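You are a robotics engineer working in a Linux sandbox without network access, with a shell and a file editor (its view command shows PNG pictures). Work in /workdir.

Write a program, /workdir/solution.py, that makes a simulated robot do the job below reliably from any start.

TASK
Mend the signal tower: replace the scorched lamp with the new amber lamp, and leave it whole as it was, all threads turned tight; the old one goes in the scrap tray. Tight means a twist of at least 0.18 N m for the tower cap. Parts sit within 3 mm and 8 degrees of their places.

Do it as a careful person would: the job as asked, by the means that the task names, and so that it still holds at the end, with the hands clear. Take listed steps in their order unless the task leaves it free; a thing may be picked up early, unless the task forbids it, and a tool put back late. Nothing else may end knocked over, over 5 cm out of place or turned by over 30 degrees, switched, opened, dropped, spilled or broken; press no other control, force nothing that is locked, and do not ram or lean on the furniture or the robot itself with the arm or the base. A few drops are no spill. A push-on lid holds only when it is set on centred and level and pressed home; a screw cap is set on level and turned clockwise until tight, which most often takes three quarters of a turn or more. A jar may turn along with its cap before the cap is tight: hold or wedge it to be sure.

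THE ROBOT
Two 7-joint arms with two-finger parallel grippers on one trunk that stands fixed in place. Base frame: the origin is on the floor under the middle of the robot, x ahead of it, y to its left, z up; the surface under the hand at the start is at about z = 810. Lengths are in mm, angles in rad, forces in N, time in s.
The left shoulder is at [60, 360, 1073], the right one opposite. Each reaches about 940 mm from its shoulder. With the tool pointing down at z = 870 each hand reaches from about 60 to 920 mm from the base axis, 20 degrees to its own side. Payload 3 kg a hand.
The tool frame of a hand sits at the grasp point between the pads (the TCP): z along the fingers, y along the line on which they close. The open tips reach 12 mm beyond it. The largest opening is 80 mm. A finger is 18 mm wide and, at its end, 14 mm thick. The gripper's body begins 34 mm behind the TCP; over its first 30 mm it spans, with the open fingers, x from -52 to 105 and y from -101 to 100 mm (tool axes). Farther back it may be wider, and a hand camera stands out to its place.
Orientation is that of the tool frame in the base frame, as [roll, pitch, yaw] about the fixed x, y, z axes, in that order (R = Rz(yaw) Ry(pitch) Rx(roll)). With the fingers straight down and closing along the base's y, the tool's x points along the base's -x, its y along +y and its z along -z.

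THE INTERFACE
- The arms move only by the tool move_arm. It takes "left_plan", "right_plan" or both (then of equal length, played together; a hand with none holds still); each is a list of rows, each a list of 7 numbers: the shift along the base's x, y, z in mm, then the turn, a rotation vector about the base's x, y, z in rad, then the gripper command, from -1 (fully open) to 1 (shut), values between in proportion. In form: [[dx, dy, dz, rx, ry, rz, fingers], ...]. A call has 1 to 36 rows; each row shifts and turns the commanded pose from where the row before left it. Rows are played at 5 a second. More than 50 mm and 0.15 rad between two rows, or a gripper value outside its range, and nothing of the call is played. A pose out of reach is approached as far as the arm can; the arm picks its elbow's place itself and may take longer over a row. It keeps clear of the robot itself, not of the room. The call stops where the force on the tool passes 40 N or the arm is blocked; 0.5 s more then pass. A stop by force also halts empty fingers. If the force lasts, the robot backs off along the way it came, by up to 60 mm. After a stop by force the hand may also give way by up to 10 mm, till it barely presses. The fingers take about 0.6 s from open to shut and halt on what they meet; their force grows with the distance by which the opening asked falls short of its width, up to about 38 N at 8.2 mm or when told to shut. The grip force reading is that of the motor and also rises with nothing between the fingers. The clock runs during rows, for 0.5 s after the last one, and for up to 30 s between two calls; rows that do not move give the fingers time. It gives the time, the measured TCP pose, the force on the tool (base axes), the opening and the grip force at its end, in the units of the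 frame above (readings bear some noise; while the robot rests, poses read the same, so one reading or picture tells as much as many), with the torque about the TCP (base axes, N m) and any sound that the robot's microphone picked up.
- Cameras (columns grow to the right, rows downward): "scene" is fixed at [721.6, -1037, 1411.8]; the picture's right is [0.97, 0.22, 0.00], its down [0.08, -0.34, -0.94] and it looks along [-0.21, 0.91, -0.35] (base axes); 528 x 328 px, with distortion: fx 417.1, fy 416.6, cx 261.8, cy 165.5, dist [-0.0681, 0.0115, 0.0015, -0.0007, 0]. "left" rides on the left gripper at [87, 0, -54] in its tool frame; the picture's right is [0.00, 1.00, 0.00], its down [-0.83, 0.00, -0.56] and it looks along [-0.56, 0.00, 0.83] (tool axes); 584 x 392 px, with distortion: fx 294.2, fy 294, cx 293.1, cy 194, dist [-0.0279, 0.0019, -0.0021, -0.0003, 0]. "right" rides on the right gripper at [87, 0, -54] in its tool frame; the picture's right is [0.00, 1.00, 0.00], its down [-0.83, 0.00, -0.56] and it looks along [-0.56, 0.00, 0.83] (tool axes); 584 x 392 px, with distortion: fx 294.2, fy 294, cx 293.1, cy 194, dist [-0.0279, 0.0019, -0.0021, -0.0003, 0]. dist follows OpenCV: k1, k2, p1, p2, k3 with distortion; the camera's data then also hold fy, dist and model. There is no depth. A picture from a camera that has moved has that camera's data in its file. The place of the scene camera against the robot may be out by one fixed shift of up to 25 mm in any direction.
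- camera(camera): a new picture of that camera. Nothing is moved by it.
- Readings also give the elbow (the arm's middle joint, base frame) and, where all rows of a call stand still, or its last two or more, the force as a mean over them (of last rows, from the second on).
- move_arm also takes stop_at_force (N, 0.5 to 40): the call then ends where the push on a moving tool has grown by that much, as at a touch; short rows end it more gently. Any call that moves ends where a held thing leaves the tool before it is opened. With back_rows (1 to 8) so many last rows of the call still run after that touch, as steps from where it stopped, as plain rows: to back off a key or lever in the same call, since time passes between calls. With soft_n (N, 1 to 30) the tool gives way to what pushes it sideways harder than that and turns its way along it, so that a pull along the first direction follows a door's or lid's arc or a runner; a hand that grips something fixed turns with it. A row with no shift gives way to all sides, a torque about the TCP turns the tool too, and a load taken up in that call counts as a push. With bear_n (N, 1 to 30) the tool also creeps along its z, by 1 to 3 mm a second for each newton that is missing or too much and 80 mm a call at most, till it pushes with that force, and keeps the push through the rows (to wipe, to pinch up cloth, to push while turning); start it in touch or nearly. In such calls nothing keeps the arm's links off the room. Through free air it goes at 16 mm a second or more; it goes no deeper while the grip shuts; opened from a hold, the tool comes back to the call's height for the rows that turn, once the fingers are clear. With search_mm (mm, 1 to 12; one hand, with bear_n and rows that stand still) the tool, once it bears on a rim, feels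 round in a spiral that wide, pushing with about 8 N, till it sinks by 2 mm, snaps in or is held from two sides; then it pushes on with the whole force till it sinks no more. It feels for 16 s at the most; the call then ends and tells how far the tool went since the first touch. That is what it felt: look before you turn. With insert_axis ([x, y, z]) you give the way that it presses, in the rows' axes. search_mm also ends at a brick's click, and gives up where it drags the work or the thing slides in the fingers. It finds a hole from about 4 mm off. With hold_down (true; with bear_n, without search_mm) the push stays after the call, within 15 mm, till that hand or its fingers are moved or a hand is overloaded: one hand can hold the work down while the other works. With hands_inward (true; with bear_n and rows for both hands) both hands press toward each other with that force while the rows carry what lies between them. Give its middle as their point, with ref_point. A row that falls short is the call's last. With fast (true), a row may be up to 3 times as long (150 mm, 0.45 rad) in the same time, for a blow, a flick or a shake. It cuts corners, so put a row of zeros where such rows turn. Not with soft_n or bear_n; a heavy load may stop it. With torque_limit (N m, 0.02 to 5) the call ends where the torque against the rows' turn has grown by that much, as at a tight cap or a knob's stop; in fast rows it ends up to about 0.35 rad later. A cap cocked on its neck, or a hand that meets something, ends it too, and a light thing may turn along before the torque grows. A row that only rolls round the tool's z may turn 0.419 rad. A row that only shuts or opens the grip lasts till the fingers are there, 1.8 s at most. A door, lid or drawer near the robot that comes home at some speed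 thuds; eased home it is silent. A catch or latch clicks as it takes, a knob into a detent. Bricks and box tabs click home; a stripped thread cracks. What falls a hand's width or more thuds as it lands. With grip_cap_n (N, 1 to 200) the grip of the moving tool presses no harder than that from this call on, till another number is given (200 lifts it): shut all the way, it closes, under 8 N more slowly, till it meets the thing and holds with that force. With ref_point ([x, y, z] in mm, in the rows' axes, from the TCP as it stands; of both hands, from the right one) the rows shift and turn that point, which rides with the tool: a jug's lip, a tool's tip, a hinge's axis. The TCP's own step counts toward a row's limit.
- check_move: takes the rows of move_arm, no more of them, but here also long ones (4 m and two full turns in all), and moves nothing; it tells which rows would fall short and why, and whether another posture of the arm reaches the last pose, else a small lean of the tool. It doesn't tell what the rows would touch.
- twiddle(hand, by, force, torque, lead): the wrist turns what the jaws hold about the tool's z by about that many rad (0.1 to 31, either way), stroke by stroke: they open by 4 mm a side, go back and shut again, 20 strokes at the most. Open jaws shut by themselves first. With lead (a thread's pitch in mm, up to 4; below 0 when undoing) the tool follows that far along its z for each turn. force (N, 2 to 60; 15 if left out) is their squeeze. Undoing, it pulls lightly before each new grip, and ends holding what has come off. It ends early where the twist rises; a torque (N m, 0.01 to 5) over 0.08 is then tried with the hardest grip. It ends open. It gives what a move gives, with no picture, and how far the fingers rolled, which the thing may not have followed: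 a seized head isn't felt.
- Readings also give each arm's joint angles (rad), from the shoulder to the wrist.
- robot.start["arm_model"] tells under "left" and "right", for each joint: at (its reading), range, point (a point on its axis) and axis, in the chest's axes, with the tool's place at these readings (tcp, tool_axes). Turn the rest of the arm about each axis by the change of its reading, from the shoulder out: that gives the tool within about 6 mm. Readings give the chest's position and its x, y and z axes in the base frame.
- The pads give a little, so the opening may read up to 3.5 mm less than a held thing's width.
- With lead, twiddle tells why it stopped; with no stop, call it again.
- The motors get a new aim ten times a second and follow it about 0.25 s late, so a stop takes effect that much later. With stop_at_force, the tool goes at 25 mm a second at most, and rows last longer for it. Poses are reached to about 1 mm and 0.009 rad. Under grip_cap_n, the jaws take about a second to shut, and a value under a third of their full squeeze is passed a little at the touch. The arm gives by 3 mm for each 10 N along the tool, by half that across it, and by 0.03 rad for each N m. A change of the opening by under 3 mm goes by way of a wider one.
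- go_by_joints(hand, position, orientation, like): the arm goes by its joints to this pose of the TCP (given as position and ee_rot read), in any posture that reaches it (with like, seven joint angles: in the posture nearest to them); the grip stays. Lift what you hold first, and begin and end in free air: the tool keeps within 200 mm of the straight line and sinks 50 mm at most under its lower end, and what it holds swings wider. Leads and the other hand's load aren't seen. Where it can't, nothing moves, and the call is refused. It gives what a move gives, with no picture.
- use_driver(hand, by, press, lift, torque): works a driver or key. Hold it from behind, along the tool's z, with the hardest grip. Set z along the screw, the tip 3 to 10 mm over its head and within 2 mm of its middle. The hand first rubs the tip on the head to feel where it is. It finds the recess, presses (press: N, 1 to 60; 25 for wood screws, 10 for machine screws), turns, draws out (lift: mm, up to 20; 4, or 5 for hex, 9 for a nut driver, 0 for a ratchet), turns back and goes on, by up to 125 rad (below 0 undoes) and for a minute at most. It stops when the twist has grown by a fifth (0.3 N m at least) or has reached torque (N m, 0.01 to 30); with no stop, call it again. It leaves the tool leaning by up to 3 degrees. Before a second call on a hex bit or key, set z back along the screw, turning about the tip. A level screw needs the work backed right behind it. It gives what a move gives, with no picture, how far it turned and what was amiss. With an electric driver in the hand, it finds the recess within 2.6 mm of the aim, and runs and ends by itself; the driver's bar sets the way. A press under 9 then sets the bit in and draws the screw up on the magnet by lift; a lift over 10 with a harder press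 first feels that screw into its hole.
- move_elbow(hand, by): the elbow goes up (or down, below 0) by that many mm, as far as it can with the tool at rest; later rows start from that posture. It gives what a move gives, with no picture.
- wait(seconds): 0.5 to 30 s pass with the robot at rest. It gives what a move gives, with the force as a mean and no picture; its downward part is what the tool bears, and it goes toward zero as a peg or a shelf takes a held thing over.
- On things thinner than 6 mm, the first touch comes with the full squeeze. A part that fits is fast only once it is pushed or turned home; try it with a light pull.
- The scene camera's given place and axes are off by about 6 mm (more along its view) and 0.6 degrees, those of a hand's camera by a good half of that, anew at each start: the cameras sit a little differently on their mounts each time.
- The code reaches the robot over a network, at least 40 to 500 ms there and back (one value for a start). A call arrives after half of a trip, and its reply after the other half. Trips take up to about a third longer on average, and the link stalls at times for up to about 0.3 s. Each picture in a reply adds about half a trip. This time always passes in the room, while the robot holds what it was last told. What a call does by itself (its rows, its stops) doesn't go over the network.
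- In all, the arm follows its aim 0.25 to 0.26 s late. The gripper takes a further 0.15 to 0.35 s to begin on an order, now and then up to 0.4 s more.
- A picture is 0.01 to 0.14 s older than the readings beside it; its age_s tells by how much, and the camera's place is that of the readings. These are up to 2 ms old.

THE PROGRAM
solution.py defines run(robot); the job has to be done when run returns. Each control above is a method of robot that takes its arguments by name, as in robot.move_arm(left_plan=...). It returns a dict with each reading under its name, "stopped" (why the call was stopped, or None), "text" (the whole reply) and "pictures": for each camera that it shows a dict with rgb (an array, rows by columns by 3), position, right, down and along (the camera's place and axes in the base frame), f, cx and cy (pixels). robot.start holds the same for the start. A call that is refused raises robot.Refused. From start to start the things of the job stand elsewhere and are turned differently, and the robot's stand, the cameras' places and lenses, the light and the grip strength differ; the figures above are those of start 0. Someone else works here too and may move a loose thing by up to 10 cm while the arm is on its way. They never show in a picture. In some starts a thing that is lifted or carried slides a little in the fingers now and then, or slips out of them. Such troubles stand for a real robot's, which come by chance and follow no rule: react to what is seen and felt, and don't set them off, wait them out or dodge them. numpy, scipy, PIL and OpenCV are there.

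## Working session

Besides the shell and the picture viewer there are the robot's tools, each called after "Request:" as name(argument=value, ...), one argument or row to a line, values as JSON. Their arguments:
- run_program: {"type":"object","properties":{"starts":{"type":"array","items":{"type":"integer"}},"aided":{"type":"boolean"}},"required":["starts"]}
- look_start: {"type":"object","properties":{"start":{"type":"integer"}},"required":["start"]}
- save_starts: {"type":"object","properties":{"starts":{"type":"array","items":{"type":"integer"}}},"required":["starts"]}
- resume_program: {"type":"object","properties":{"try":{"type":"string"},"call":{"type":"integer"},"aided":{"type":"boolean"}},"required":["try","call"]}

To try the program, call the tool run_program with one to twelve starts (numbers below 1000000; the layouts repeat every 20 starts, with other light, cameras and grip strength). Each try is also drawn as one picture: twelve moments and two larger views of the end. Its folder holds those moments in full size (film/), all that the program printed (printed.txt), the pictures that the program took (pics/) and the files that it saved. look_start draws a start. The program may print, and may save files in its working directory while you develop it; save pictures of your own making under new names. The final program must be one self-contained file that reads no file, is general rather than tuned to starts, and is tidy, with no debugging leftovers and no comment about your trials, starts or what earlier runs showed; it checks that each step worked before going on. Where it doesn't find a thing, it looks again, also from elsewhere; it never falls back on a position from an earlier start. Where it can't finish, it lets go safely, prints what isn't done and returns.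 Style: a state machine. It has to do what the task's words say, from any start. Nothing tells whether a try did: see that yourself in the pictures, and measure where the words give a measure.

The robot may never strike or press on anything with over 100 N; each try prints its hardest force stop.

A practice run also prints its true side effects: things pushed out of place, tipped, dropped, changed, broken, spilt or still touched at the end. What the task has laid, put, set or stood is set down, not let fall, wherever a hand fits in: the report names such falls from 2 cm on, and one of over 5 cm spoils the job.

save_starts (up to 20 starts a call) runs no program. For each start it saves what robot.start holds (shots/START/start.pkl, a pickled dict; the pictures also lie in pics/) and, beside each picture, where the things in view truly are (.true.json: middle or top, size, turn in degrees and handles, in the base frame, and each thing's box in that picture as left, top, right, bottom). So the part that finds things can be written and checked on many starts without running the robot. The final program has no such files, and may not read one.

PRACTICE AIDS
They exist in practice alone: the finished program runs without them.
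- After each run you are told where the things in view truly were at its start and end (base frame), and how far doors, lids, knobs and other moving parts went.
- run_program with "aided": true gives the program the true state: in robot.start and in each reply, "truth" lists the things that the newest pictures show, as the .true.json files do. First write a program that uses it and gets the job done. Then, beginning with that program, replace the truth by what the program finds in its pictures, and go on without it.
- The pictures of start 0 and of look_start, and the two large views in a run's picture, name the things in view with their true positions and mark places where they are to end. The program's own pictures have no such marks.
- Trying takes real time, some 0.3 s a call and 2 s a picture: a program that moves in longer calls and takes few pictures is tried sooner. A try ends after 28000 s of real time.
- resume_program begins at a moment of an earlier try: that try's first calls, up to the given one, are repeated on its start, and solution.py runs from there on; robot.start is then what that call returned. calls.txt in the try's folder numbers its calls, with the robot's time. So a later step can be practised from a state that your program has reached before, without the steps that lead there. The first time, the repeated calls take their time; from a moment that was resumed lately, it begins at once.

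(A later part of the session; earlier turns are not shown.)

```bash
cd /workdir; cat src/20_vision.py; cat dev/base.py dev/lib0.py dev/pp.sh dev/mont.py
```

```text
# ---------------------------------------------------------------- pictures

HUES = {"red": (0, 14), "amber": (33, 17), "green": (135, 35), "blue": (222, 22)}


class View:
    """A picture and its camera; `mount` corrects the given place (3 shifts, 3 turns, in camera axes)."""

    def __init__(self, picture, mount):
        self.rgb = np.asarray(picture["rgb"], np.uint8)
        self.given = np.array(picture["position"], float)
        axes = np.column_stack([picture["right"], picture["down"], picture["along"]])
        self.given_axes = Rotation.from_matrix(axes).as_matrix()
        self.focal = np.array([picture["f"], picture.get("fy", picture["f"])])
        self.centre = np.array([picture["cx"], picture["cy"]])
        self.dist = np.array(picture.get("dist", np.zeros(5)), float)
        self.mount = mount
        soft = cv2.GaussianBlur(self.rgb.astype(np.float32), (0, 0), 0.7)
        self.grey = soft.mean(2)
        self.vivid = 2 * soft.max(2) - soft.min(2)
        self.hsv = cv2.cvtColor(soft, cv2.COLOR_RGB2HSV)
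        self.hidden = np.zeros(self.grey.shape, np.uint8)

    @property
    def eye(self):
        return self.given + self.given_axes @ self.mount[:3]

    @property
    def axes(self):
        return self.given_axes @ turn(self.mount[3:])

    def project(self, points):
        """Pixels of points; those far outside the field of view land far outside the picture."""
        local = (points - self.eye) @ self.axes
        depth = np.maximum(local[..., 2], 1e-3)
        x, y = np.clip(local[..., 0] / depth, -1.8, 1.8), np.clip(local[..., 1] / depth, -1.3, 1.3)
        k1, k2, p1, p2, k3 = self.dist
        r = x * x + y * y
        gain = 1 + r * (k1 + r * (k2 + r * k3))
        bent = np.stack([x * gain + 2 * p1 * x * y + p2 * (r + 2 * x * x),
                         y * gain + 2 * p2 * x * y + p1 * (r + 2 * y * y)], -1)
        return bent * self.focal + self.centre

    def on_level(self, pixel, z):
        """Where the ray through a pixel meets the level z."""
        flat = (np.array(pixel, float) - self.centre) / self.focal
        x, y = cv2.undistortPoints(flat.reshape(1, 1, 2), np.eye(3), self.dist).ravel()
        ray = self.axes @ [x, y, 1.0]
        return self.eye + ray * (z - self.eye[2]) / min(ray[2], -1e-3)

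    @staticmethod
    def read(image, pixels):
        return ndimage.map_coordinates(image, [pixels[..., 1], pixels[..., 0]], np.float32, order=1, mode="nearest")

    def shows(self, pixels):
        rows, columns = self.grey.shape
        inside = (pixels > 2).all(-1) & (pixels[..., 0] < columns - 3) & (pixels[..., 1] < rows - 3)
        return inside & (self.read(self.hidden, pixels) == 0)

    def cover(self, balls):
        """Mask of the pixels behind which the balls lie."""
        mask = np.zeros(self.grey.shape, np.uint8)
        angle = np.linspace(0, 2 * np.pi, 12, endpoint=False)[:, None]
        for *centre, radius in balls:
            sight = centre - self.eye
            reach = np.linalg.norm(sight)
            if reach > 1.3 * radius and sight @ self.axes[:, 2] > 0.35 * reach:
                u, v = square_to(sight / reach)
                rim = centre + 1.04 * radius / np.sqrt(1 - (radius / reach) ** 2) * (np.cos(angle) * u + np.sin(angle) * v)
                cv2.fillConvexPoly(mask, np.round(self.project(rim)).astype(np.int32), 1)
        return mask

    def coloured(self, colour=None):
        """Mask of the pixels with a lamp's colour (any strong colour if none is named)."""
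        hue, saturation, value = np.moveaxis(self.hsv, 2, 0)
        mask = (saturation > 0.42) & (saturation * value > 28)
        if colour:
            middle, spread = HUES[colour]
            mask &= np.abs((hue - middle + 180) % 360 - 180) < spread
        return mask.astype(np.uint8)


# A ring edge: radius, height, the part of it that shows, and where its brighter side lies (outward, upward).
# "near" shows where the wall under it faces the camera, "far" where that wall doesn't, "face" all round.
LAMP_WALL = [(RADIUS, 4.0, "near", (0, 1))]
LAMP_TOP = [(RADIUS, LAMP_BODY, "far", (-1, 0)),
            (SPIGOT_RADIUS, LAMP_BODY, "near", (1, 0)),
            (SPIGOT_RADIUS, LAMP_BODY + SPIGOT_HEIGHT, "far", (1, 0)),
            (11.0, LAMP_BODY + SPIGOT_HEIGHT, "face", (-1, 0)),
            (8.0, LAMP_BODY + SPIGOT_HEIGHT, "face", (1, 0))]
LAMP_JOINT = [(RADIUS, LAMP_BODY, "near", (0, -1))]
CAP_TOP = [(RADIUS, CAP_HEIGHT, "face", (-1, 0))]


class Round:
    """The edges of a round thing: its rings, and the outline of its walls between pairs of heights."""

    def __init__(self, rings, walls=()):
        self.rings, self.walls = rings, walls

    def edges(self, foot, axis, eye):
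        """Points, tangents, directions to the brighter side and visibility, for a batch of poses."""
        sight = eye - foot
        height = (sight * axis).sum(-1, keepdims=True)
        across = sight - height * axis
        reach = np.linalg.norm(across, axis=-1, keepdims=True)
        toward, axis, foot = unit(across)[:, None], axis[:, None], foot[:, None]
        side = np.cross(axis, toward)
        found = []
        for radius, z, part, (outward, upward) in self.rings:
            angle = np.linspace(0, 2 * np.pi, int(1.6 * radius), endpoint=False)[:, None]
            radial = np.cos(angle) * toward + np.sin(angle) * side
            facing = reach * np.cos(angle.T) > radius
            shown = {"near": facing, "far": ~facing, "face": facing | True}[part]
            if part != "near" or radius < RADIUS:
                shown = shown & (height > z)
            found.append((foot + z * axis + radius * radial, np.cross(axis, radial),
                          outward * radial + upward * axis, shown))
        cos = np.minimum(RADIUS / np.maximum(reach, 1e-6), 1)[:, None]
        for low, high in self.walls:
            z = np.arange(low, high, 4.0)[:, None]
            for sign in (-1, 1):
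                radial = cos * toward + sign * np.sqrt(1 - cos * cos) * side
                points = foot + z * axis + RADIUS * radial
                found.append((points, axis + 0 * points, -radial + 0 * points, (reach > 1.6 * RADIUS) & (z.T > 0)))
        return [np.concatenate(column, 1) for column in zip(*found)]


def stack_shape(lamps, capped):
    """The edges of a stack of lamps, with heights counted from the lowest lamp's foot."""
    def raised(rings, level):
        return [(r, z + level * LAMP_BODY, part, bright) for r, z, part, bright in rings]

    rings = [ring for level in range(lamps) for ring in raised(LAMP_WALL, level)]
    rings += [ring for level in range(lamps - (not capped)) for ring in raised(LAMP_JOINT, level)]
    rings += raised(CAP_TOP, lamps) if capped else raised(LAMP_TOP, lamps - 1)
    return Round(rings, [(level * LAMP_BODY + 8, (level + 1) * LAMP_BODY - 2) for level in range(lamps)])


LAMP = stack_shape(1, False)
CAP = Round(CAP_TOP)


def edge_pixels(view, shape, foot, axis):
    """Pixels of a shape's edges, their normals toward the brighter side, and which of them show."""
    points, along, bright, shown = shape.edges(np.atleast_2d(foot), np.atleast_2d(axis), view.eye)
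    pixels = view.project(points)
    normal = unit(view.project(points + 0.2 * along) - pixels)[..., ::-1] * [1, -1]
    normal *= np.sign(((view.project(points + 0.2 * bright) - pixels) * normal).sum(-1, keepdims=True))
    return pixels, normal, shown & view.shows(pixels)


def edge_support(view, shape, foot, axis, step=1.5):
    """For a batch of poses: the share of the edges that the picture bears out, and how many show."""
    pixels, normal, shown = edge_pixels(view, shape, foot, axis)
    dark, bright = view.read(view.vivid, pixels - step * normal), view.read(view.vivid, pixels + step * normal)
    contrast = np.clip((bright - dark) / (bright + dark + 30) / 0.15, -0.5, 1)
    return (contrast * shown).sum(1) / np.maximum(shown.sum(1), 12), shown.sum(1)


def trace_edges(view, shape, foot, axis, reach):
    """Seek each edge along its normal: pixels found, normals, which were found, and how many were sought."""
    pixels, normal, shown = (a[0] for a in edge_pixels(view, shape, foot, axis))
    offsets = np.arange(-reach - 1, reach + 1.01, 0.5)
    profile = view.read(view.vivid, pixels[:, None] + offsets[:, None] * normal[:, None])
    rise = profile[:, 2:] - profile[:, :-2]
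    offsets = offsets[1:-1]
    peak = (rise[:, 1:-1] >= rise[:, :-2]) & (rise[:, 1:-1] > rise[:, 2:])
    worth = np.where(peak, rise[:, 1:-1], 0) * np.exp(-0.5 * (offsets[1:-1] / (0.8 * reach)) ** 2)
    best, rows = worth.argmax(1) + 1, np.arange(len(pixels))
    before, top, after = rise[rows, best - 1], rise[rows, best], rise[rows, best + 1]
    shift = offsets[best] + 0.25 * (before - after) / np.minimum(before - 2 * top + after, -1e-6)
    found = shown & (worth.max(1) > 0) & (top > 2.5 + 0.02 * profile.mean(1))
    return pixels + shift[:, None] * normal, normal, found, shown.sum()


def fit_edges(views, shape, place, start, spread, reaches=(6, 4, 2.5, 2)):
    """Fit the numbers that `place` turns into (foot, axis); `spread` is how far each may stray from zero.

    Returns them with the share of the visible edges that then lie within a pixel.
    """
    def misses(x):
        foot, axis = place(x)
        out = []
        for view, (pixels, normal, found, _) in zip(views, traces):
            points = shape.edges(foot[None], axis[None], view.eye)[0][0]
            out.append(((view.project(points) - pixels) * normal).sum(1)[found])
        return np.concatenate(out)

    x, spread = np.array(start, float), np.array(spread, float)
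    for reach in reaches:
        traces = [trace_edges(view, shape, *place(x), reach) for view in views]
        x = least_squares(lambda v: np.concatenate([misses(v), 0.3 * v / spread]), x, x_scale=spread,
                          loss="cauchy", f_scale=0.25 * reach, max_nfev=15).x
    return x, (np.abs(misses(x)) < 1).sum() / max(sum(trace[3] for trace in traces), 20)
import sys,json,pickle,glob,time,re; sys.path.insert(0,'/workdir/dev')
from PIL import Image
import camlib
for f in sorted(glob.glob('/workdir/src/[0-8]*.py')): exec(compile(open(f).read(),f,'exec'))
def draw(view,shape,foot,axis,sc=2,im=None):
    if im is None: im=cv2.resize(view.rgb,None,fx=sc,fy=sc,interpolation=cv2.INTER_CUBIC)
    px,n,sh=edge_pixels(view,shape,np.array(foot,float),np.array(axis,float))
    for p in px[0][sh[0]]: cv2.circle(im,tuple(np.round((p+.5)*sc-.5).astype(int)),1,(0,255,255),-1)
    return im
import numpy as np, time, os, sys, pickle
from scipy.spatial.transform import Rotation as Rot
def Rm(rpy): return Rot.from_euler('xyz',rpy).as_matrix()
def rv(v): return Rot.from_rotvec(v).as_matrix()
DOWN=np.diag([-1.,1.,-1.])
def tool(az,tilt,roll=0.):
    """az: heading (deg) the tool leans toward; tilt from straight down; roll 0: camera below/behind, 180: camera above"""
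    return rv([0,0,np.radians(az)])@rv([0,-np.radians(tilt),0])@DOWN@rv([0,0,np.radians(roll)])
class B:
    def __init__(s,robot):
        s.r=robot; s.s=robot.start; s.g={h:(-1 if s.s[h+'_width']>78 else 1) for h in('left','right')}
    def pos(s,h): return np.array(s.s[h+'_position'],float)
    def rot(s,h): return Rm(s.s[h+'_ee_rot'])
    def call(s,name,**k):
        t=time.time()
        o=getattr(s.r,name)(**k)
        if 'left_position' in o: s.s=o
        return o
    def rows(s,h,p,R,step=45,ang=0.14):
        d=np.array(p,float)-s.pos(h); w=Rot.from_matrix(R@s.rot(h).T).as_rotvec()
        n=int(max(1,np.ceil(np.linalg.norm(d)/step),np.ceil(np.linalg.norm(w)/ang)))
        return [[*map(float,d/n),*map(float,w/n),s.g[h]] for _ in range(n)]
    def go(s,h,p,R=None,step=45,**k):
        R=s.rot(h) if R is None else R
        rows=s.rows(h,p,R,step)
        for i in range(0,len(rows),36):
            o=s.call('move_arm',**{h+'_plan':rows[i:i+36]},**k)
            if o['stopped']: break
        s.show(h,'go',p); return o
    def show(s,h,tag,p=None):
        o=s.s
        print(f"{tag} {h} t={o['t']} pos={o[h+'_position']} err={None if p is None else np.round(s.pos(h)-p,1)} F={o[h+'_contact_force']} M={o[h+'_moment']} w={o[h+'_width']} gf={o[h+'_finger_force']} q={o[h+'_joint angles']} stop={o['stopped']}")
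    def grip(s,h,g,**k):
        s.g[h]=g; o=s.call('move_arm',**{h+'_plan':[[0,0,0,0,0,0,g]]},**k); s.show(h,'grip'); return o
    def joints(s,h,p,R,like=None):
        k={} if like is None else {'like':list(map(float,like))}
        o=s.call('go_by_joints',hand=h,position=list(map(float,p)),orientation=list(map(float,Rot.from_matrix(R).as_euler('xyz'))),**k); s.show(h,'joints',p); return o
    def cam(s,c):
        o=s.call('camera',camera=c); return o
    def truth(s,o=None,names=('lamp','tower','tray')):
        o=o or s.s
        for t in o.get('truth',[]):
            if any(n in t['name'] for n in names): print('   T',{k:v for k,v in t.items() if k not in('box','size')})
#!/bin/bash
grep -v "^{" runs/$1/printed.txt | sed -e 's/ q=.*stop=/ stop=/' -e 's/err=None//' -e 's/ stop=None//' -e 's/stopped in row/row/' | cut -c1-${2:-150}
import sys
from PIL import Image, ImageDraw
out=sys.argv[1]; cols=int(sys.argv[2]); sc=float(sys.argv[3]); fs=sys.argv[4:]
W,H=int(584*sc),int(392*sc)
M=Image.new('RGB',(W*cols,H*((len(fs)+cols-1)//cols)))
for i,f in enumerate(fs):
    im=Image.open(f).convert('RGB'); k=min(W/im.width,H/im.height); im=im.resize((int(im.width*k),int(im.height*k)),Image.BICUBIC)
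    ImageDraw.Draw(im).text((3,3),'/'.join(f.split('/')[-3:]).replace('pics/',''),fill=(255,255,0))
    M.paste(im,((i%cols)*W,(i//cols)*H))
M.save(out)
```

```bash
cd /workdir; cat dev/t5.py dev/t3.py dev/camlib.py; ls runs/002_start0/pics runs/003_start0/pics runs/004_start0/pics | head -100; cat shots/0/pics/000_scene.true.json | head -c 3000
```

```text
exec(open('dev/base.py').read())
mount=np.zeros(6)
def V(f,w=80):
    v=View(camlib.load(f),mount)
    ax=v.given_axes; R=ax@np.array([[0,1,0],[-.8276,0,-.5613],[-.5613,0,.8276]]); p=v.given-R@[87,0,-54]
    b=hand_balls(w); b=b[b[:,2]>-35]; v.hidden=v.cover(np.column_stack([b[:,:3]@R.T+p,b[:,3]+1.5])); return v
vs=[V(f) for f in ['runs/003_start0/pics/000_left.png','runs/003_start0/pics/004_left.png','runs/003_start0/pics/008_left.png']]
def place(x):
    mount[:]=x[:6]; return np.array([580,80,895.]),UP
x,q=fit_edges(vs,stack_shape(4,True),place,np.zeros(6),[4,4,4,.007,.007,.007],(12,8,5,3,2,2)); print(x,q)
obs=[(v,4,True,[580,80,895.]) for v in vs]+[(V('runs/004_start0/pics/100_left.png'),4,False,[580,80,895.]),(V('runs/004_start0/pics/103_left.png'),4,False,[580,80,895.])]+[(V(f'runs/005_start0/pics/{n}_left.png'),3,False,[580,80,895.]) for n in (131,133,136)]
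# joint fit of mount and ring sizes
def shape(p,n,cap):
    global LAMP_WALL,LAMP_TOP,LAMP_JOINT,CAP_TOP
    LAMP_WALL=[(25.,p[0],'near',(0,1))]; LAMP_JOINT=[(25.,p[1],'near',(0,-1))]
    LAMP_TOP=[(25.,38,'far',(-1,0)),(p[2],38,'near',(1,0)),(p[2],43,'far',(1,0)),(p[3],43,'face',(-1,0)),(p[4],43,'face',(1,0))]; CAP_TOP=[(25.,p[5],'face',(-1,0))]
    return stack_shape(n,cap)
p=np.r_[x,4,38,14.05,10.9,7.9,24,0,0,0,0]
for reach in (5,3,2,2):
    mount[:]=p[:6]
    tr=[trace_edges(v,shape(p[6:],n,c),np.array(f)+p[13:16],UP,reach) for v,n,c,f in obs]
    def res(p):
        mount[:]=p[:6]; o=[]
        for (v,n,c,f),(px,nn,fo,_) in zip(obs,tr):
            P=shape(p[6:],n,c).edges((np.array(f)+p[13:16])[None],UP[None],v.eye)[0][0]
            o.append((((v.project(P)-px)*nn).sum(1)-p[12])[fo])
        return np.concatenate(o)
    p=least_squares(res,p,loss='cauchy',f_scale=.25*reach,x_scale=[1]*3+[.003]*3+[1]*10,diff_step=None).x
    print(p.round(3),np.median(abs(res(p))))
ims=[draw(v,shape(p[6:],n,c),np.array(f)+p[13:16],UP)[:,250:900] for v,n,c,f in obs]
Image.fromarray(np.hstack([ims[2],ims[4],ims[7]])).save('dev/m.png')
import sys,re,pickle,json,time; sys.path.insert(0,'dev')
import numpy as np
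from scipy.spatial.transform import Rotation
JOINT_MARGIN=0.1
exec(open('src/10_geom.py').read())
def cyl(C,xy,r,z0,z1):
    a=np.hypot(C[...,0]-xy[0],C[...,1]-xy[1])-r; b=np.maximum(z0-C[...,2],C[...,2]-z1)
    return np.hypot(np.maximum(a,0),np.maximum(b,0))+np.minimum(np.maximum(a,b),0)
def box(C,lo,hi):
    d=np.maximum(np.array(lo)-C,C-np.array(hi)); return np.linalg.norm(np.maximum(d,0),axis=-1)+np.minimum(d.max(-1),0)
for s in [1,3,4,5,6,11,12,14,15,19,0,9,13]:
    d=pickle.load(open(f'shots/{s}/start.pkl','rb'))
    T={t['name']:t for t in json.load(open(f'shots/{s}/pics/000_left.true.json'))['things'] if 'box' in t}
    t=np.array(T['blue lamp']['centre'])*[1,1,0]; a=np.array(T['amber lamp']['centre']); a[2]=810+29
    print(s,(a-t)[:2])
    for h in ('left','right'):
        A=Arm(d['arm_model'][h],np.array(d['chest position']),d['chest axes'])
        H,TT,SW=[x.ravel() for x in np.meshgrid(np.arange(-180,180,7.5),[-30,-20,-10,0,10,20,30,45,55],[-1,-.5,0,.5,1])]
        R=tool_frame(H,TT); o=np.sign(A.shoulder[1])
        az=np.arctan2(*(a-A.shoulder)[1::-1])
        seed=np.tile([0,0.5,0,1.8,0,1.0,0],(len(H),1)).astype(float)
        seed[:,0]=-o*az-SW; seed[:,2]=SW*1.3; seed[:,6]=(o*(np.radians(H)-az-np.pi)+0.8+np.pi)%(2*np.pi)-np.pi-0.8
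        q,ok=A.solve(a,R,seed)
        C,r,outer=A.balls(q,hand_balls(68))
        base=np.minimum.reduce([cyl(C,t,60,810,826),cyl(C,t,25,810,976),cyl(C,t,3,810,1064),box(C,t+[178,98,810],t+[650,198,1156]),box(C,t+[209,215,810],t+[500,320,910]),box(C,t+[-35,-295,810],t+[75,-165,840])])
        out=[]
        for kz in (836,1200):
            cl=(np.minimum(base,box(C,t+[175,-410,810],t+[320,30,kz]))-r).min(1); cl=np.minimum(cl,(C[...,2]-810-r).min(1)+10); cl[~ok]=-99
            i=cl.argmax(); m=np.where(TT==45,cl,-99); j=m.argmax()
            out.append(f'best {cl[i]:.0f} h{H[i]:.0f} t{TT[i]} sw{SW[i]} n>8:{(cl>8).sum()} | t45: {m[j]:.0f} h{H[j]:.0f}')
        print('   ',h,'  ||  '.join(out))
import numpy as np, cv2, json
from PIL import Image
def load(f):
    d=json.load(open(f.replace('.png','.json'))); d={k:(np.array(v,float) if isinstance(v,list) else v) for k,v in d.items()}
    d['rgb']=np.array(Image.open(f).convert('RGB')); return d
def proj(c,P):
    P=np.asarray(P,float)-c['position']; z=P@c['along']; x=P@c['right']/z; y=P@c['down']/z
    k1,k2,p1,p2,k3=c['dist']; r=x*x+y*y; g=1+r*(k1+r*(k2+r*k3))
    return np.stack([c['cx']+c['f']*(x*g+2*p1*x*y+p2*(r+2*x*x)), c['cy']+c['fy']*(y*g+p1*(r+2*y*y)+2*p2*x*y)],-1)
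def ray(c,uv):
    uv=np.asarray(uv,float).reshape(-1,1,2)
    K=np.array([[c['f'],0,c['cx']],[0,c['fy'],c['cy']],[0,0,1]])
    n=cv2.undistortPoints(uv,K,np.array(c['dist'])).reshape(-1,2)
    d=n[:,:1]*c['right']+n[:,1:]*c['down']+c['along']; return d/np.linalg.norm(d,axis=1,keepdims=True)
def rect(c,o,u,v,ur,vr,s=3,grid=20,gain=1):
    U,V=np.meshgrid(np.arange(ur[0],ur[1],1/s),np.arange(vr[1],vr[0],-1/s))
    P=np.array(o)+U[...,None]*np.array(u)+V[...,None]*np.array(v)
    m=proj(c,P).astype(np.float32); im=cv2.remap(c['rgb'],m[...,0],m[...,1],cv2.INTER_CUBIC)
    im=np.clip(im*float(gain),0,255).astype(np.uint8); ov=im.copy()
    if grid:
      for a in range(int(np.ceil(ur[0]/grid))*grid,int(ur[1]),grid):
        x=int((a-ur[0])*s); cv2.line(ov,(x,0),(x,im.shape[0]),(255,0,0),1); cv2.putText(im,str(a),(x-8,12),0,0.35,(255,255,0)); cv2.putText(ov,str(a),(x-8,12),0,0.35,(255,255,0))
      for a in range(int(np.ceil(vr[0]/grid))*grid,int(vr[1]),grid):
        y=int((vr[1]-a)*s); cv2.line(ov,(0,y),(im.shape[1],y),(255,0,0),1); cv2.putText(im,str(a),(0,y),0,0.35,(255,255,0)); cv2.putText(ov,str(a),(0,y),0,0.35,(255,255,0))
    return cv2.addWeighted(im,.7,ov,.3,0)
runs/002_start0/pics:
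000_left.json
000_left.png
000_right.json
000_right.png
000_scene.json
000_scene.png
002_left.json
002_left.png
007_right.json
007_right.png
008_scene.json
008_scene.png
010_right.json
010_right.png
014_right.json
014_right.png

runs/003_start0/pics:
000_left.json
000_left.png
000_right.json
000_right.png
000_scene.json
000_scene.png
004_left.json
004_left.png
008_left.json
008_left.png
011_scene.json
011_scene.png
014_scene.json
014_scene.png
023_scene.json
023_scene.png
029_scene.json
029_scene.png
030_left.json
030_left.png

runs/004_start0/pics:
000_left.json
000_left.png
000_right.json
000_right.png
000_scene.json
000_scene.png
011_scene.json
011_scene.png
015_scene.json
015_scene.png
023_scene.json
023_scene.png
027_scene.json
027_scene.png
035_scene.json
035_scene.png
039_scene.json
039_scene.png
047_scene.json
047_scene.png
051_scene.json
051_scene.png
059_scene.json
059_scene.png
063_scene.json
063_scene.png
071_scene.json
071_scene.png
075_scene.json
075_scene.png
083_scene.json
083_scene.png
085_left.json
085_left.png
087_left.json
087_left.png
093_left.json
093_left.png
097_left.json
097_left.png
100_left.json
100_left.png
103_left.json
103_left.png
{"time_s": 0.0, "things": [{"name": "blue lamp", "centre": [580.0, 80.0, 916.0], "size": [50.0, 50.0, 43.0], "yaw": -90.0, "tilt": 0, "foot_top_z": [895.0, 938.0], "box": [292, 184, 309, 199]}, {"name": "green lamp", "centre": [580.0, 80.0, 954.0], "size": [50.0, 50.0, 43.0], "yaw": -90.0, "tilt": 0, "foot_top_z": [933.0, 976.0], "box": [293, 172, 310, 187]}, {"name": "amber lamp", "centre": [638.0, 248.0, 831.0], "size": [50.0, 50.0, 43.0], "yaw": -41.0, "tilt": 0, "foot_top_z": [810.0, 853.0], "box": [316, 186, 332, 202]}, {"name": "red lamp", "centre": [580.0, 80.0, 1030.0], "size": [50.0, 50.0, 43.0], "yaw": -90.0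, "tilt": 0, "foot_top_z": [1009.0, 1052.0], "box": [293, 148, 311, 163]}, {"name": "tower cap", "centre": [580.0, 80.0, 1059.0], "size": [50.0, 50.0, 24.0], "yaw": -90.0, "tilt": 0, "foot_top_z": [1047.0, 1071.0], "box": [293, 137, 311, 150]}, {"name": "scorched lamp", "centre": [580.0, 80.0, 992.0], "size": [50.0, 50.0, 43.0], "yaw": -90.0, "tilt": 0, "foot_top_z": [971.0, 1014.0], "box": [293, 160, 311, 175]}, {"name": "scrap tray", "top": [600.0, -150.0, 814.0], "size": [120.0, 100.0], "yaw": -93.0}, {"name": "near mouse wheel", "centre": [800.0, 214.0, 1142.0], "moves": "turns", "axis": [0.79, -0.62, 0.0], "pivot": [800.0, 214.0, 1142.0], "now": 0.0, "shut_open": [0.0, 360.0]}, {"name": "near mouse", "centre": [818.0, 237.0, 1137.0], "size": [110.0, 61.0, 39.0], "yaw": -128.0, "tilt": 0, "foot_top_z": [1118.0, 1156.0], "box": [373, 101, 402, 119]}, {"name": "near computer button", "centre": [758.0, 208.0, 1048.0], "handles": [[756.0, 208.0, 1048.0]], "moves": "slides", "axis": [1.0, 0.0, 0.0], "now": -0.0, "shut_open": [0.0, 2.0]}, {"name": "scrap tray", "centre": [600.0, -150.0, 825.0], "size": [130.0, 110.0, 30.0], "yaw": -93.0, "tilt": 0, "foot_top_z": [810.0, 840.0], "box": [268, 238, 319, 280]}, {"name": "stabiliser button", "centre": [789.0, 346.0, 879.0], "handles": [[788.0, 346.0, 879.0]], "moves": "slides", "axis": [1.0, 0.0, 0.0], "now": -0.0, "shut_open": [0.0, 2.0]}, {"name": "signal tower base", "centre": [580.0, 80.0, 937.0], "size": [120.0, 120.0, 253.0], "yaw": -90.0, "tilt": 0, "foot_top_z": [810.0, 1063.0], "box": [280, 195, 319, 230]}]}
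```

View /workdir/start0/pics/000_scene.png

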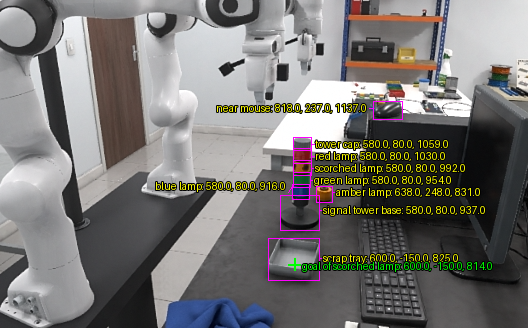

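View /workdir/dev/m_left0.png

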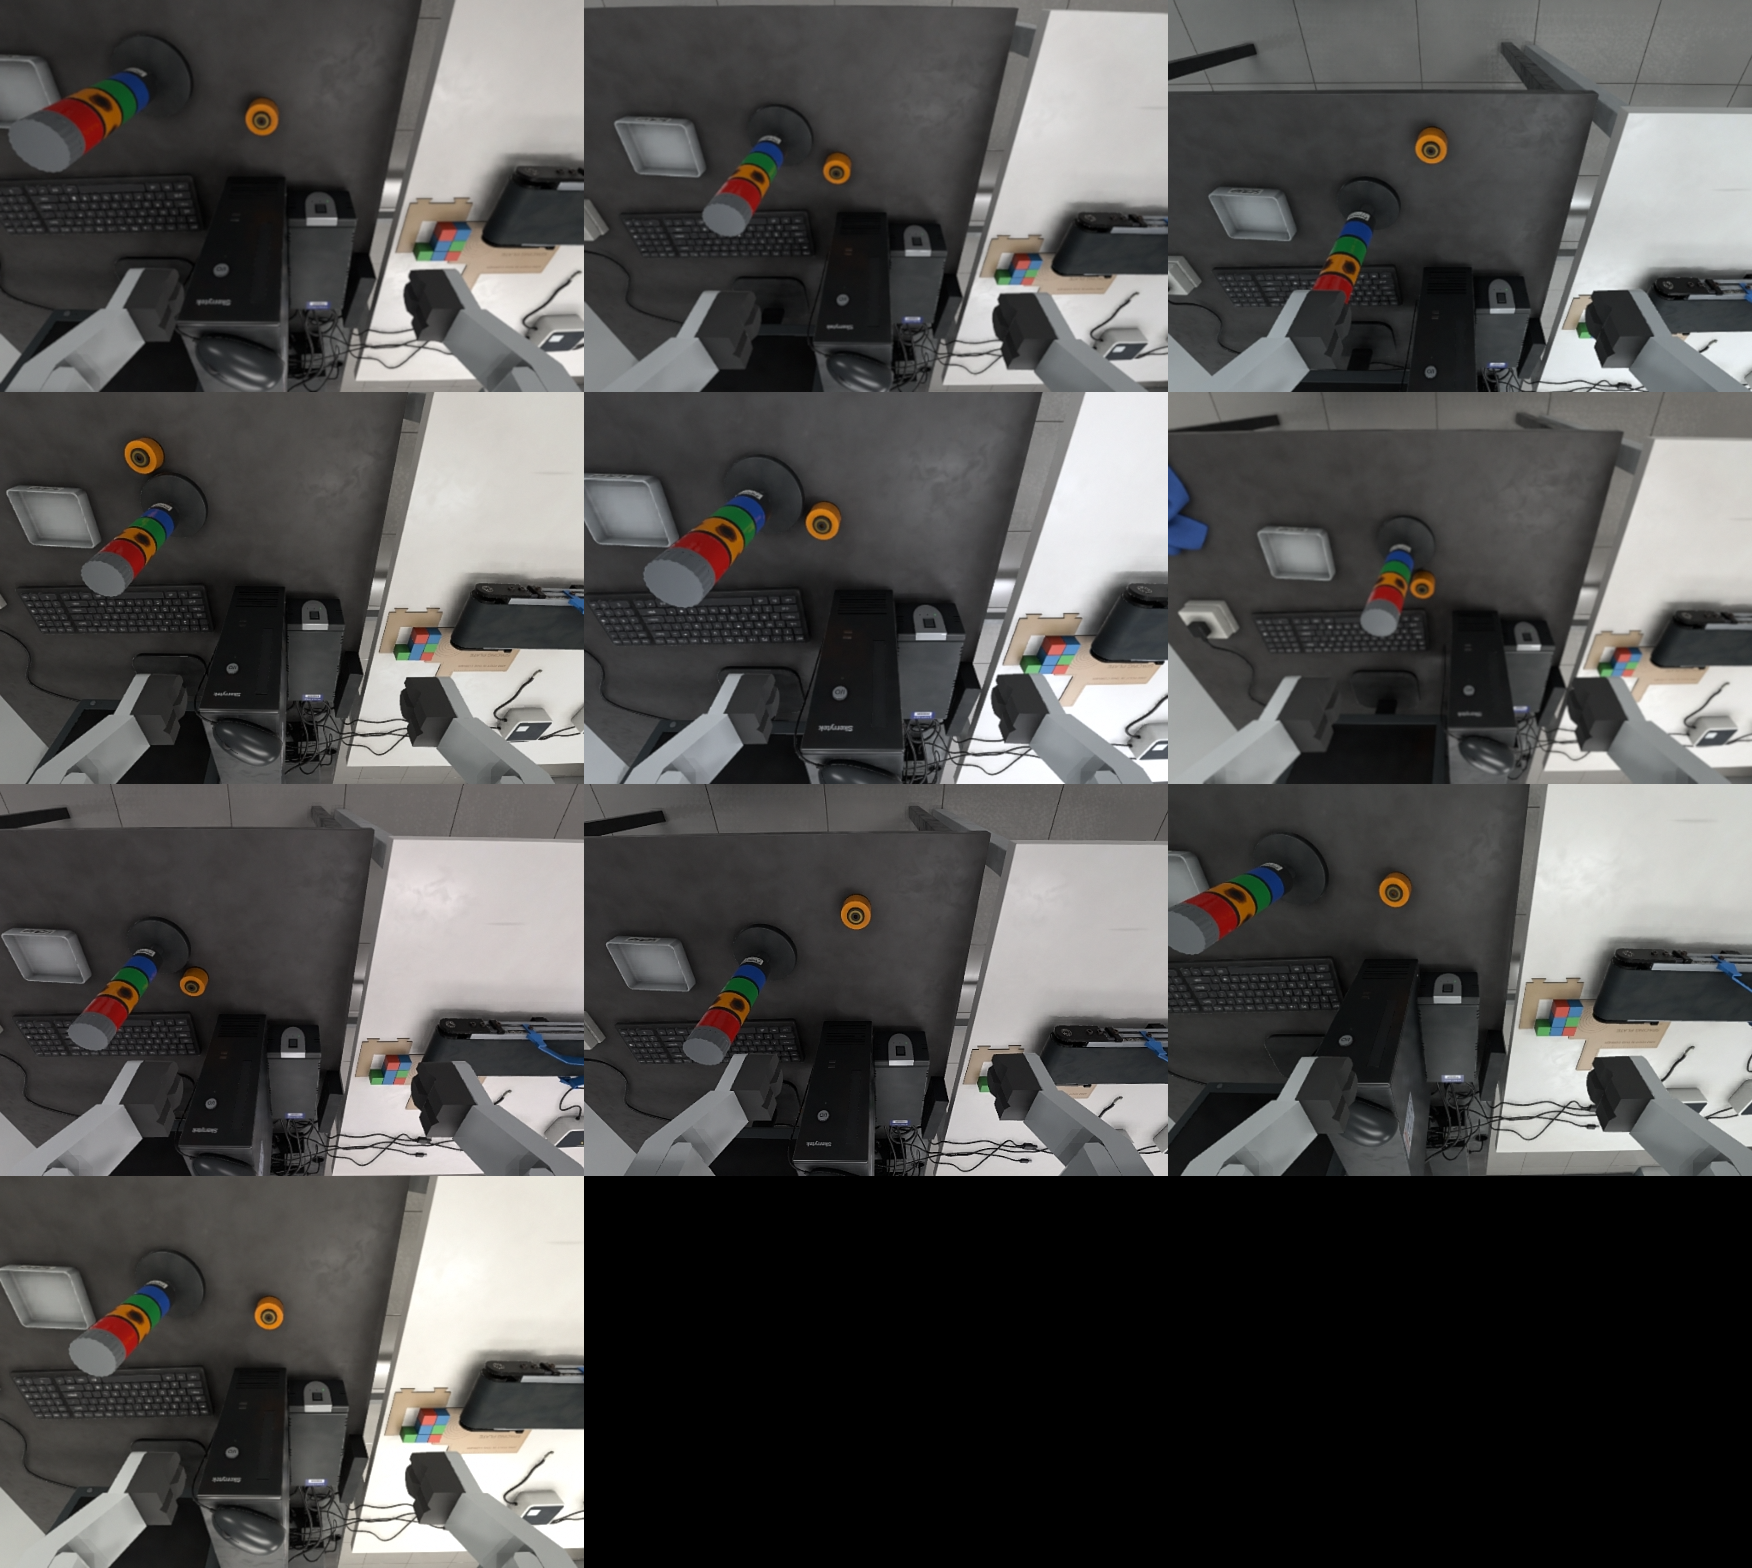

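```bash
cd /workdir; sed -i 's/angle = np.linspace(0, 2 \* np.pi, int(1.6 \* radius), endpoint=False)/angle = np.linspace(0, 2 * np.pi, 40 if radius > 20 else 20, endpoint=False)/' src/20_vision.py; time python3 dev/t5.py
```

```text
[-1.12694997e+00  3.61565797e+00 -3.51702695e+00 -6.73522114e-03
  5.59575773e-03  1.55014913e-03] 0.651685393258427
[-1.41890e+01 -2.52090e+01  1.37673e+02 -7.00000e-03  3.00000e-03
  1.00000e-03  5.74100e+00  3.76830e+01  1.46160e+01  1.11150e+01
  7.96300e+00  2.21080e+01  9.00000e-02  5.49350e+01 -1.37510e+01
 -1.31145e+02] 0.49654787408649614
[-8.9810e+00 -1.4306e+01  8.6012e+01 -7.0000e-03  2.0000e-03  1.0000e-03
  5.1950e+00  3.7335e+01  1.4788e+01  1.1094e+01  7.9290e+00  2.1608e+01
  3.4000e-02  3.4784e+01 -8.5930e+00 -8.1691e+01] 0.4360218939554348
[-4.9780e+00 -5.9230e+00  4.6065e+01 -7.0000e-03  2.0000e-03  1.0000e-03
  5.2290e+00  3.7432e+01  1.4900e+01  1.1100e+01  7.9440e+00  2.1617e+01
  3.9000e-02  1.9208e+01 -4.5690e+00 -4.3905e+01] 0.3754991348310177
[-4.7430e+00 -5.4260e+00  4.3694e+01 -7.0000e-03  2.0000e-03  1.0000e-03
  5.2390e+00  3.7433e+01  1.4918e+01  1.1098e+01  7.9360e+00  2.1627e+01
  3.8000e-02  1.8288e+01 -4.3260e+00 -4.1658e+01] 0.3718112573972144
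real	0m14.062s
user	0m17.063s
sys	0m0.348s
```

```bash
cd /workdir; sed -i 's/        return np.concatenate(o)/        return np.concatenate(o+[p[13:16]*100])/' dev/t5.py; time python3 dev/t5.py
```

```text
[-1.12694997e+00  3.61565797e+00 -3.51702695e+00 -6.73522114e-03
  5.59575773e-03  1.55014913e-03] 0.651685393258427
[-2.1700e-01  3.7900e+00 -1.3400e+00 -8.0000e-03  2.0000e-03  2.0000e-03
  5.8210e+00  3.7995e+01  1.4609e+01  1.1141e+01  7.9740e+00  2.2386e+01
  6.4000e-02  7.9000e-01  2.5200e-01 -0.0000e+00] 0.4772286925718159
[-2.5500e-01  3.7710e+00 -5.3400e-01 -7.0000e-03  2.0000e-03  2.0000e-03
  5.2750e+00  3.7528e+01  1.4783e+01  1.1097e+01  7.9260e+00  2.1779e+01
  3.3000e-02  1.0760e+00  1.5800e-01 -0.0000e+00] 0.3886495531334728
[-3.0000e-01  3.7980e+00 -4.4200e-01 -7.0000e-03  2.0000e-03  1.0000e-03
  5.2670e+00  3.7529e+01  1.4905e+01  1.1100e+01  7.9440e+00  2.1731e+01
  3.5000e-02  1.0990e+00  1.3600e-01 -0.0000e+00] 0.35042040380998835
[-2.9800e-01  3.7920e+00 -4.3900e-01 -7.0000e-03  2.0000e-03  1.0000e-03
  5.2520e+00  3.7532e+01  1.4929e+01  1.1101e+01  7.9360e+00  2.1723e+01
  3.2000e-02  1.0990e+00  1.3900e-01 -0.0000e+00] 0.34933530338146745
real	0m13.691s
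user	0m16.520s
sys	0m0.185s
```

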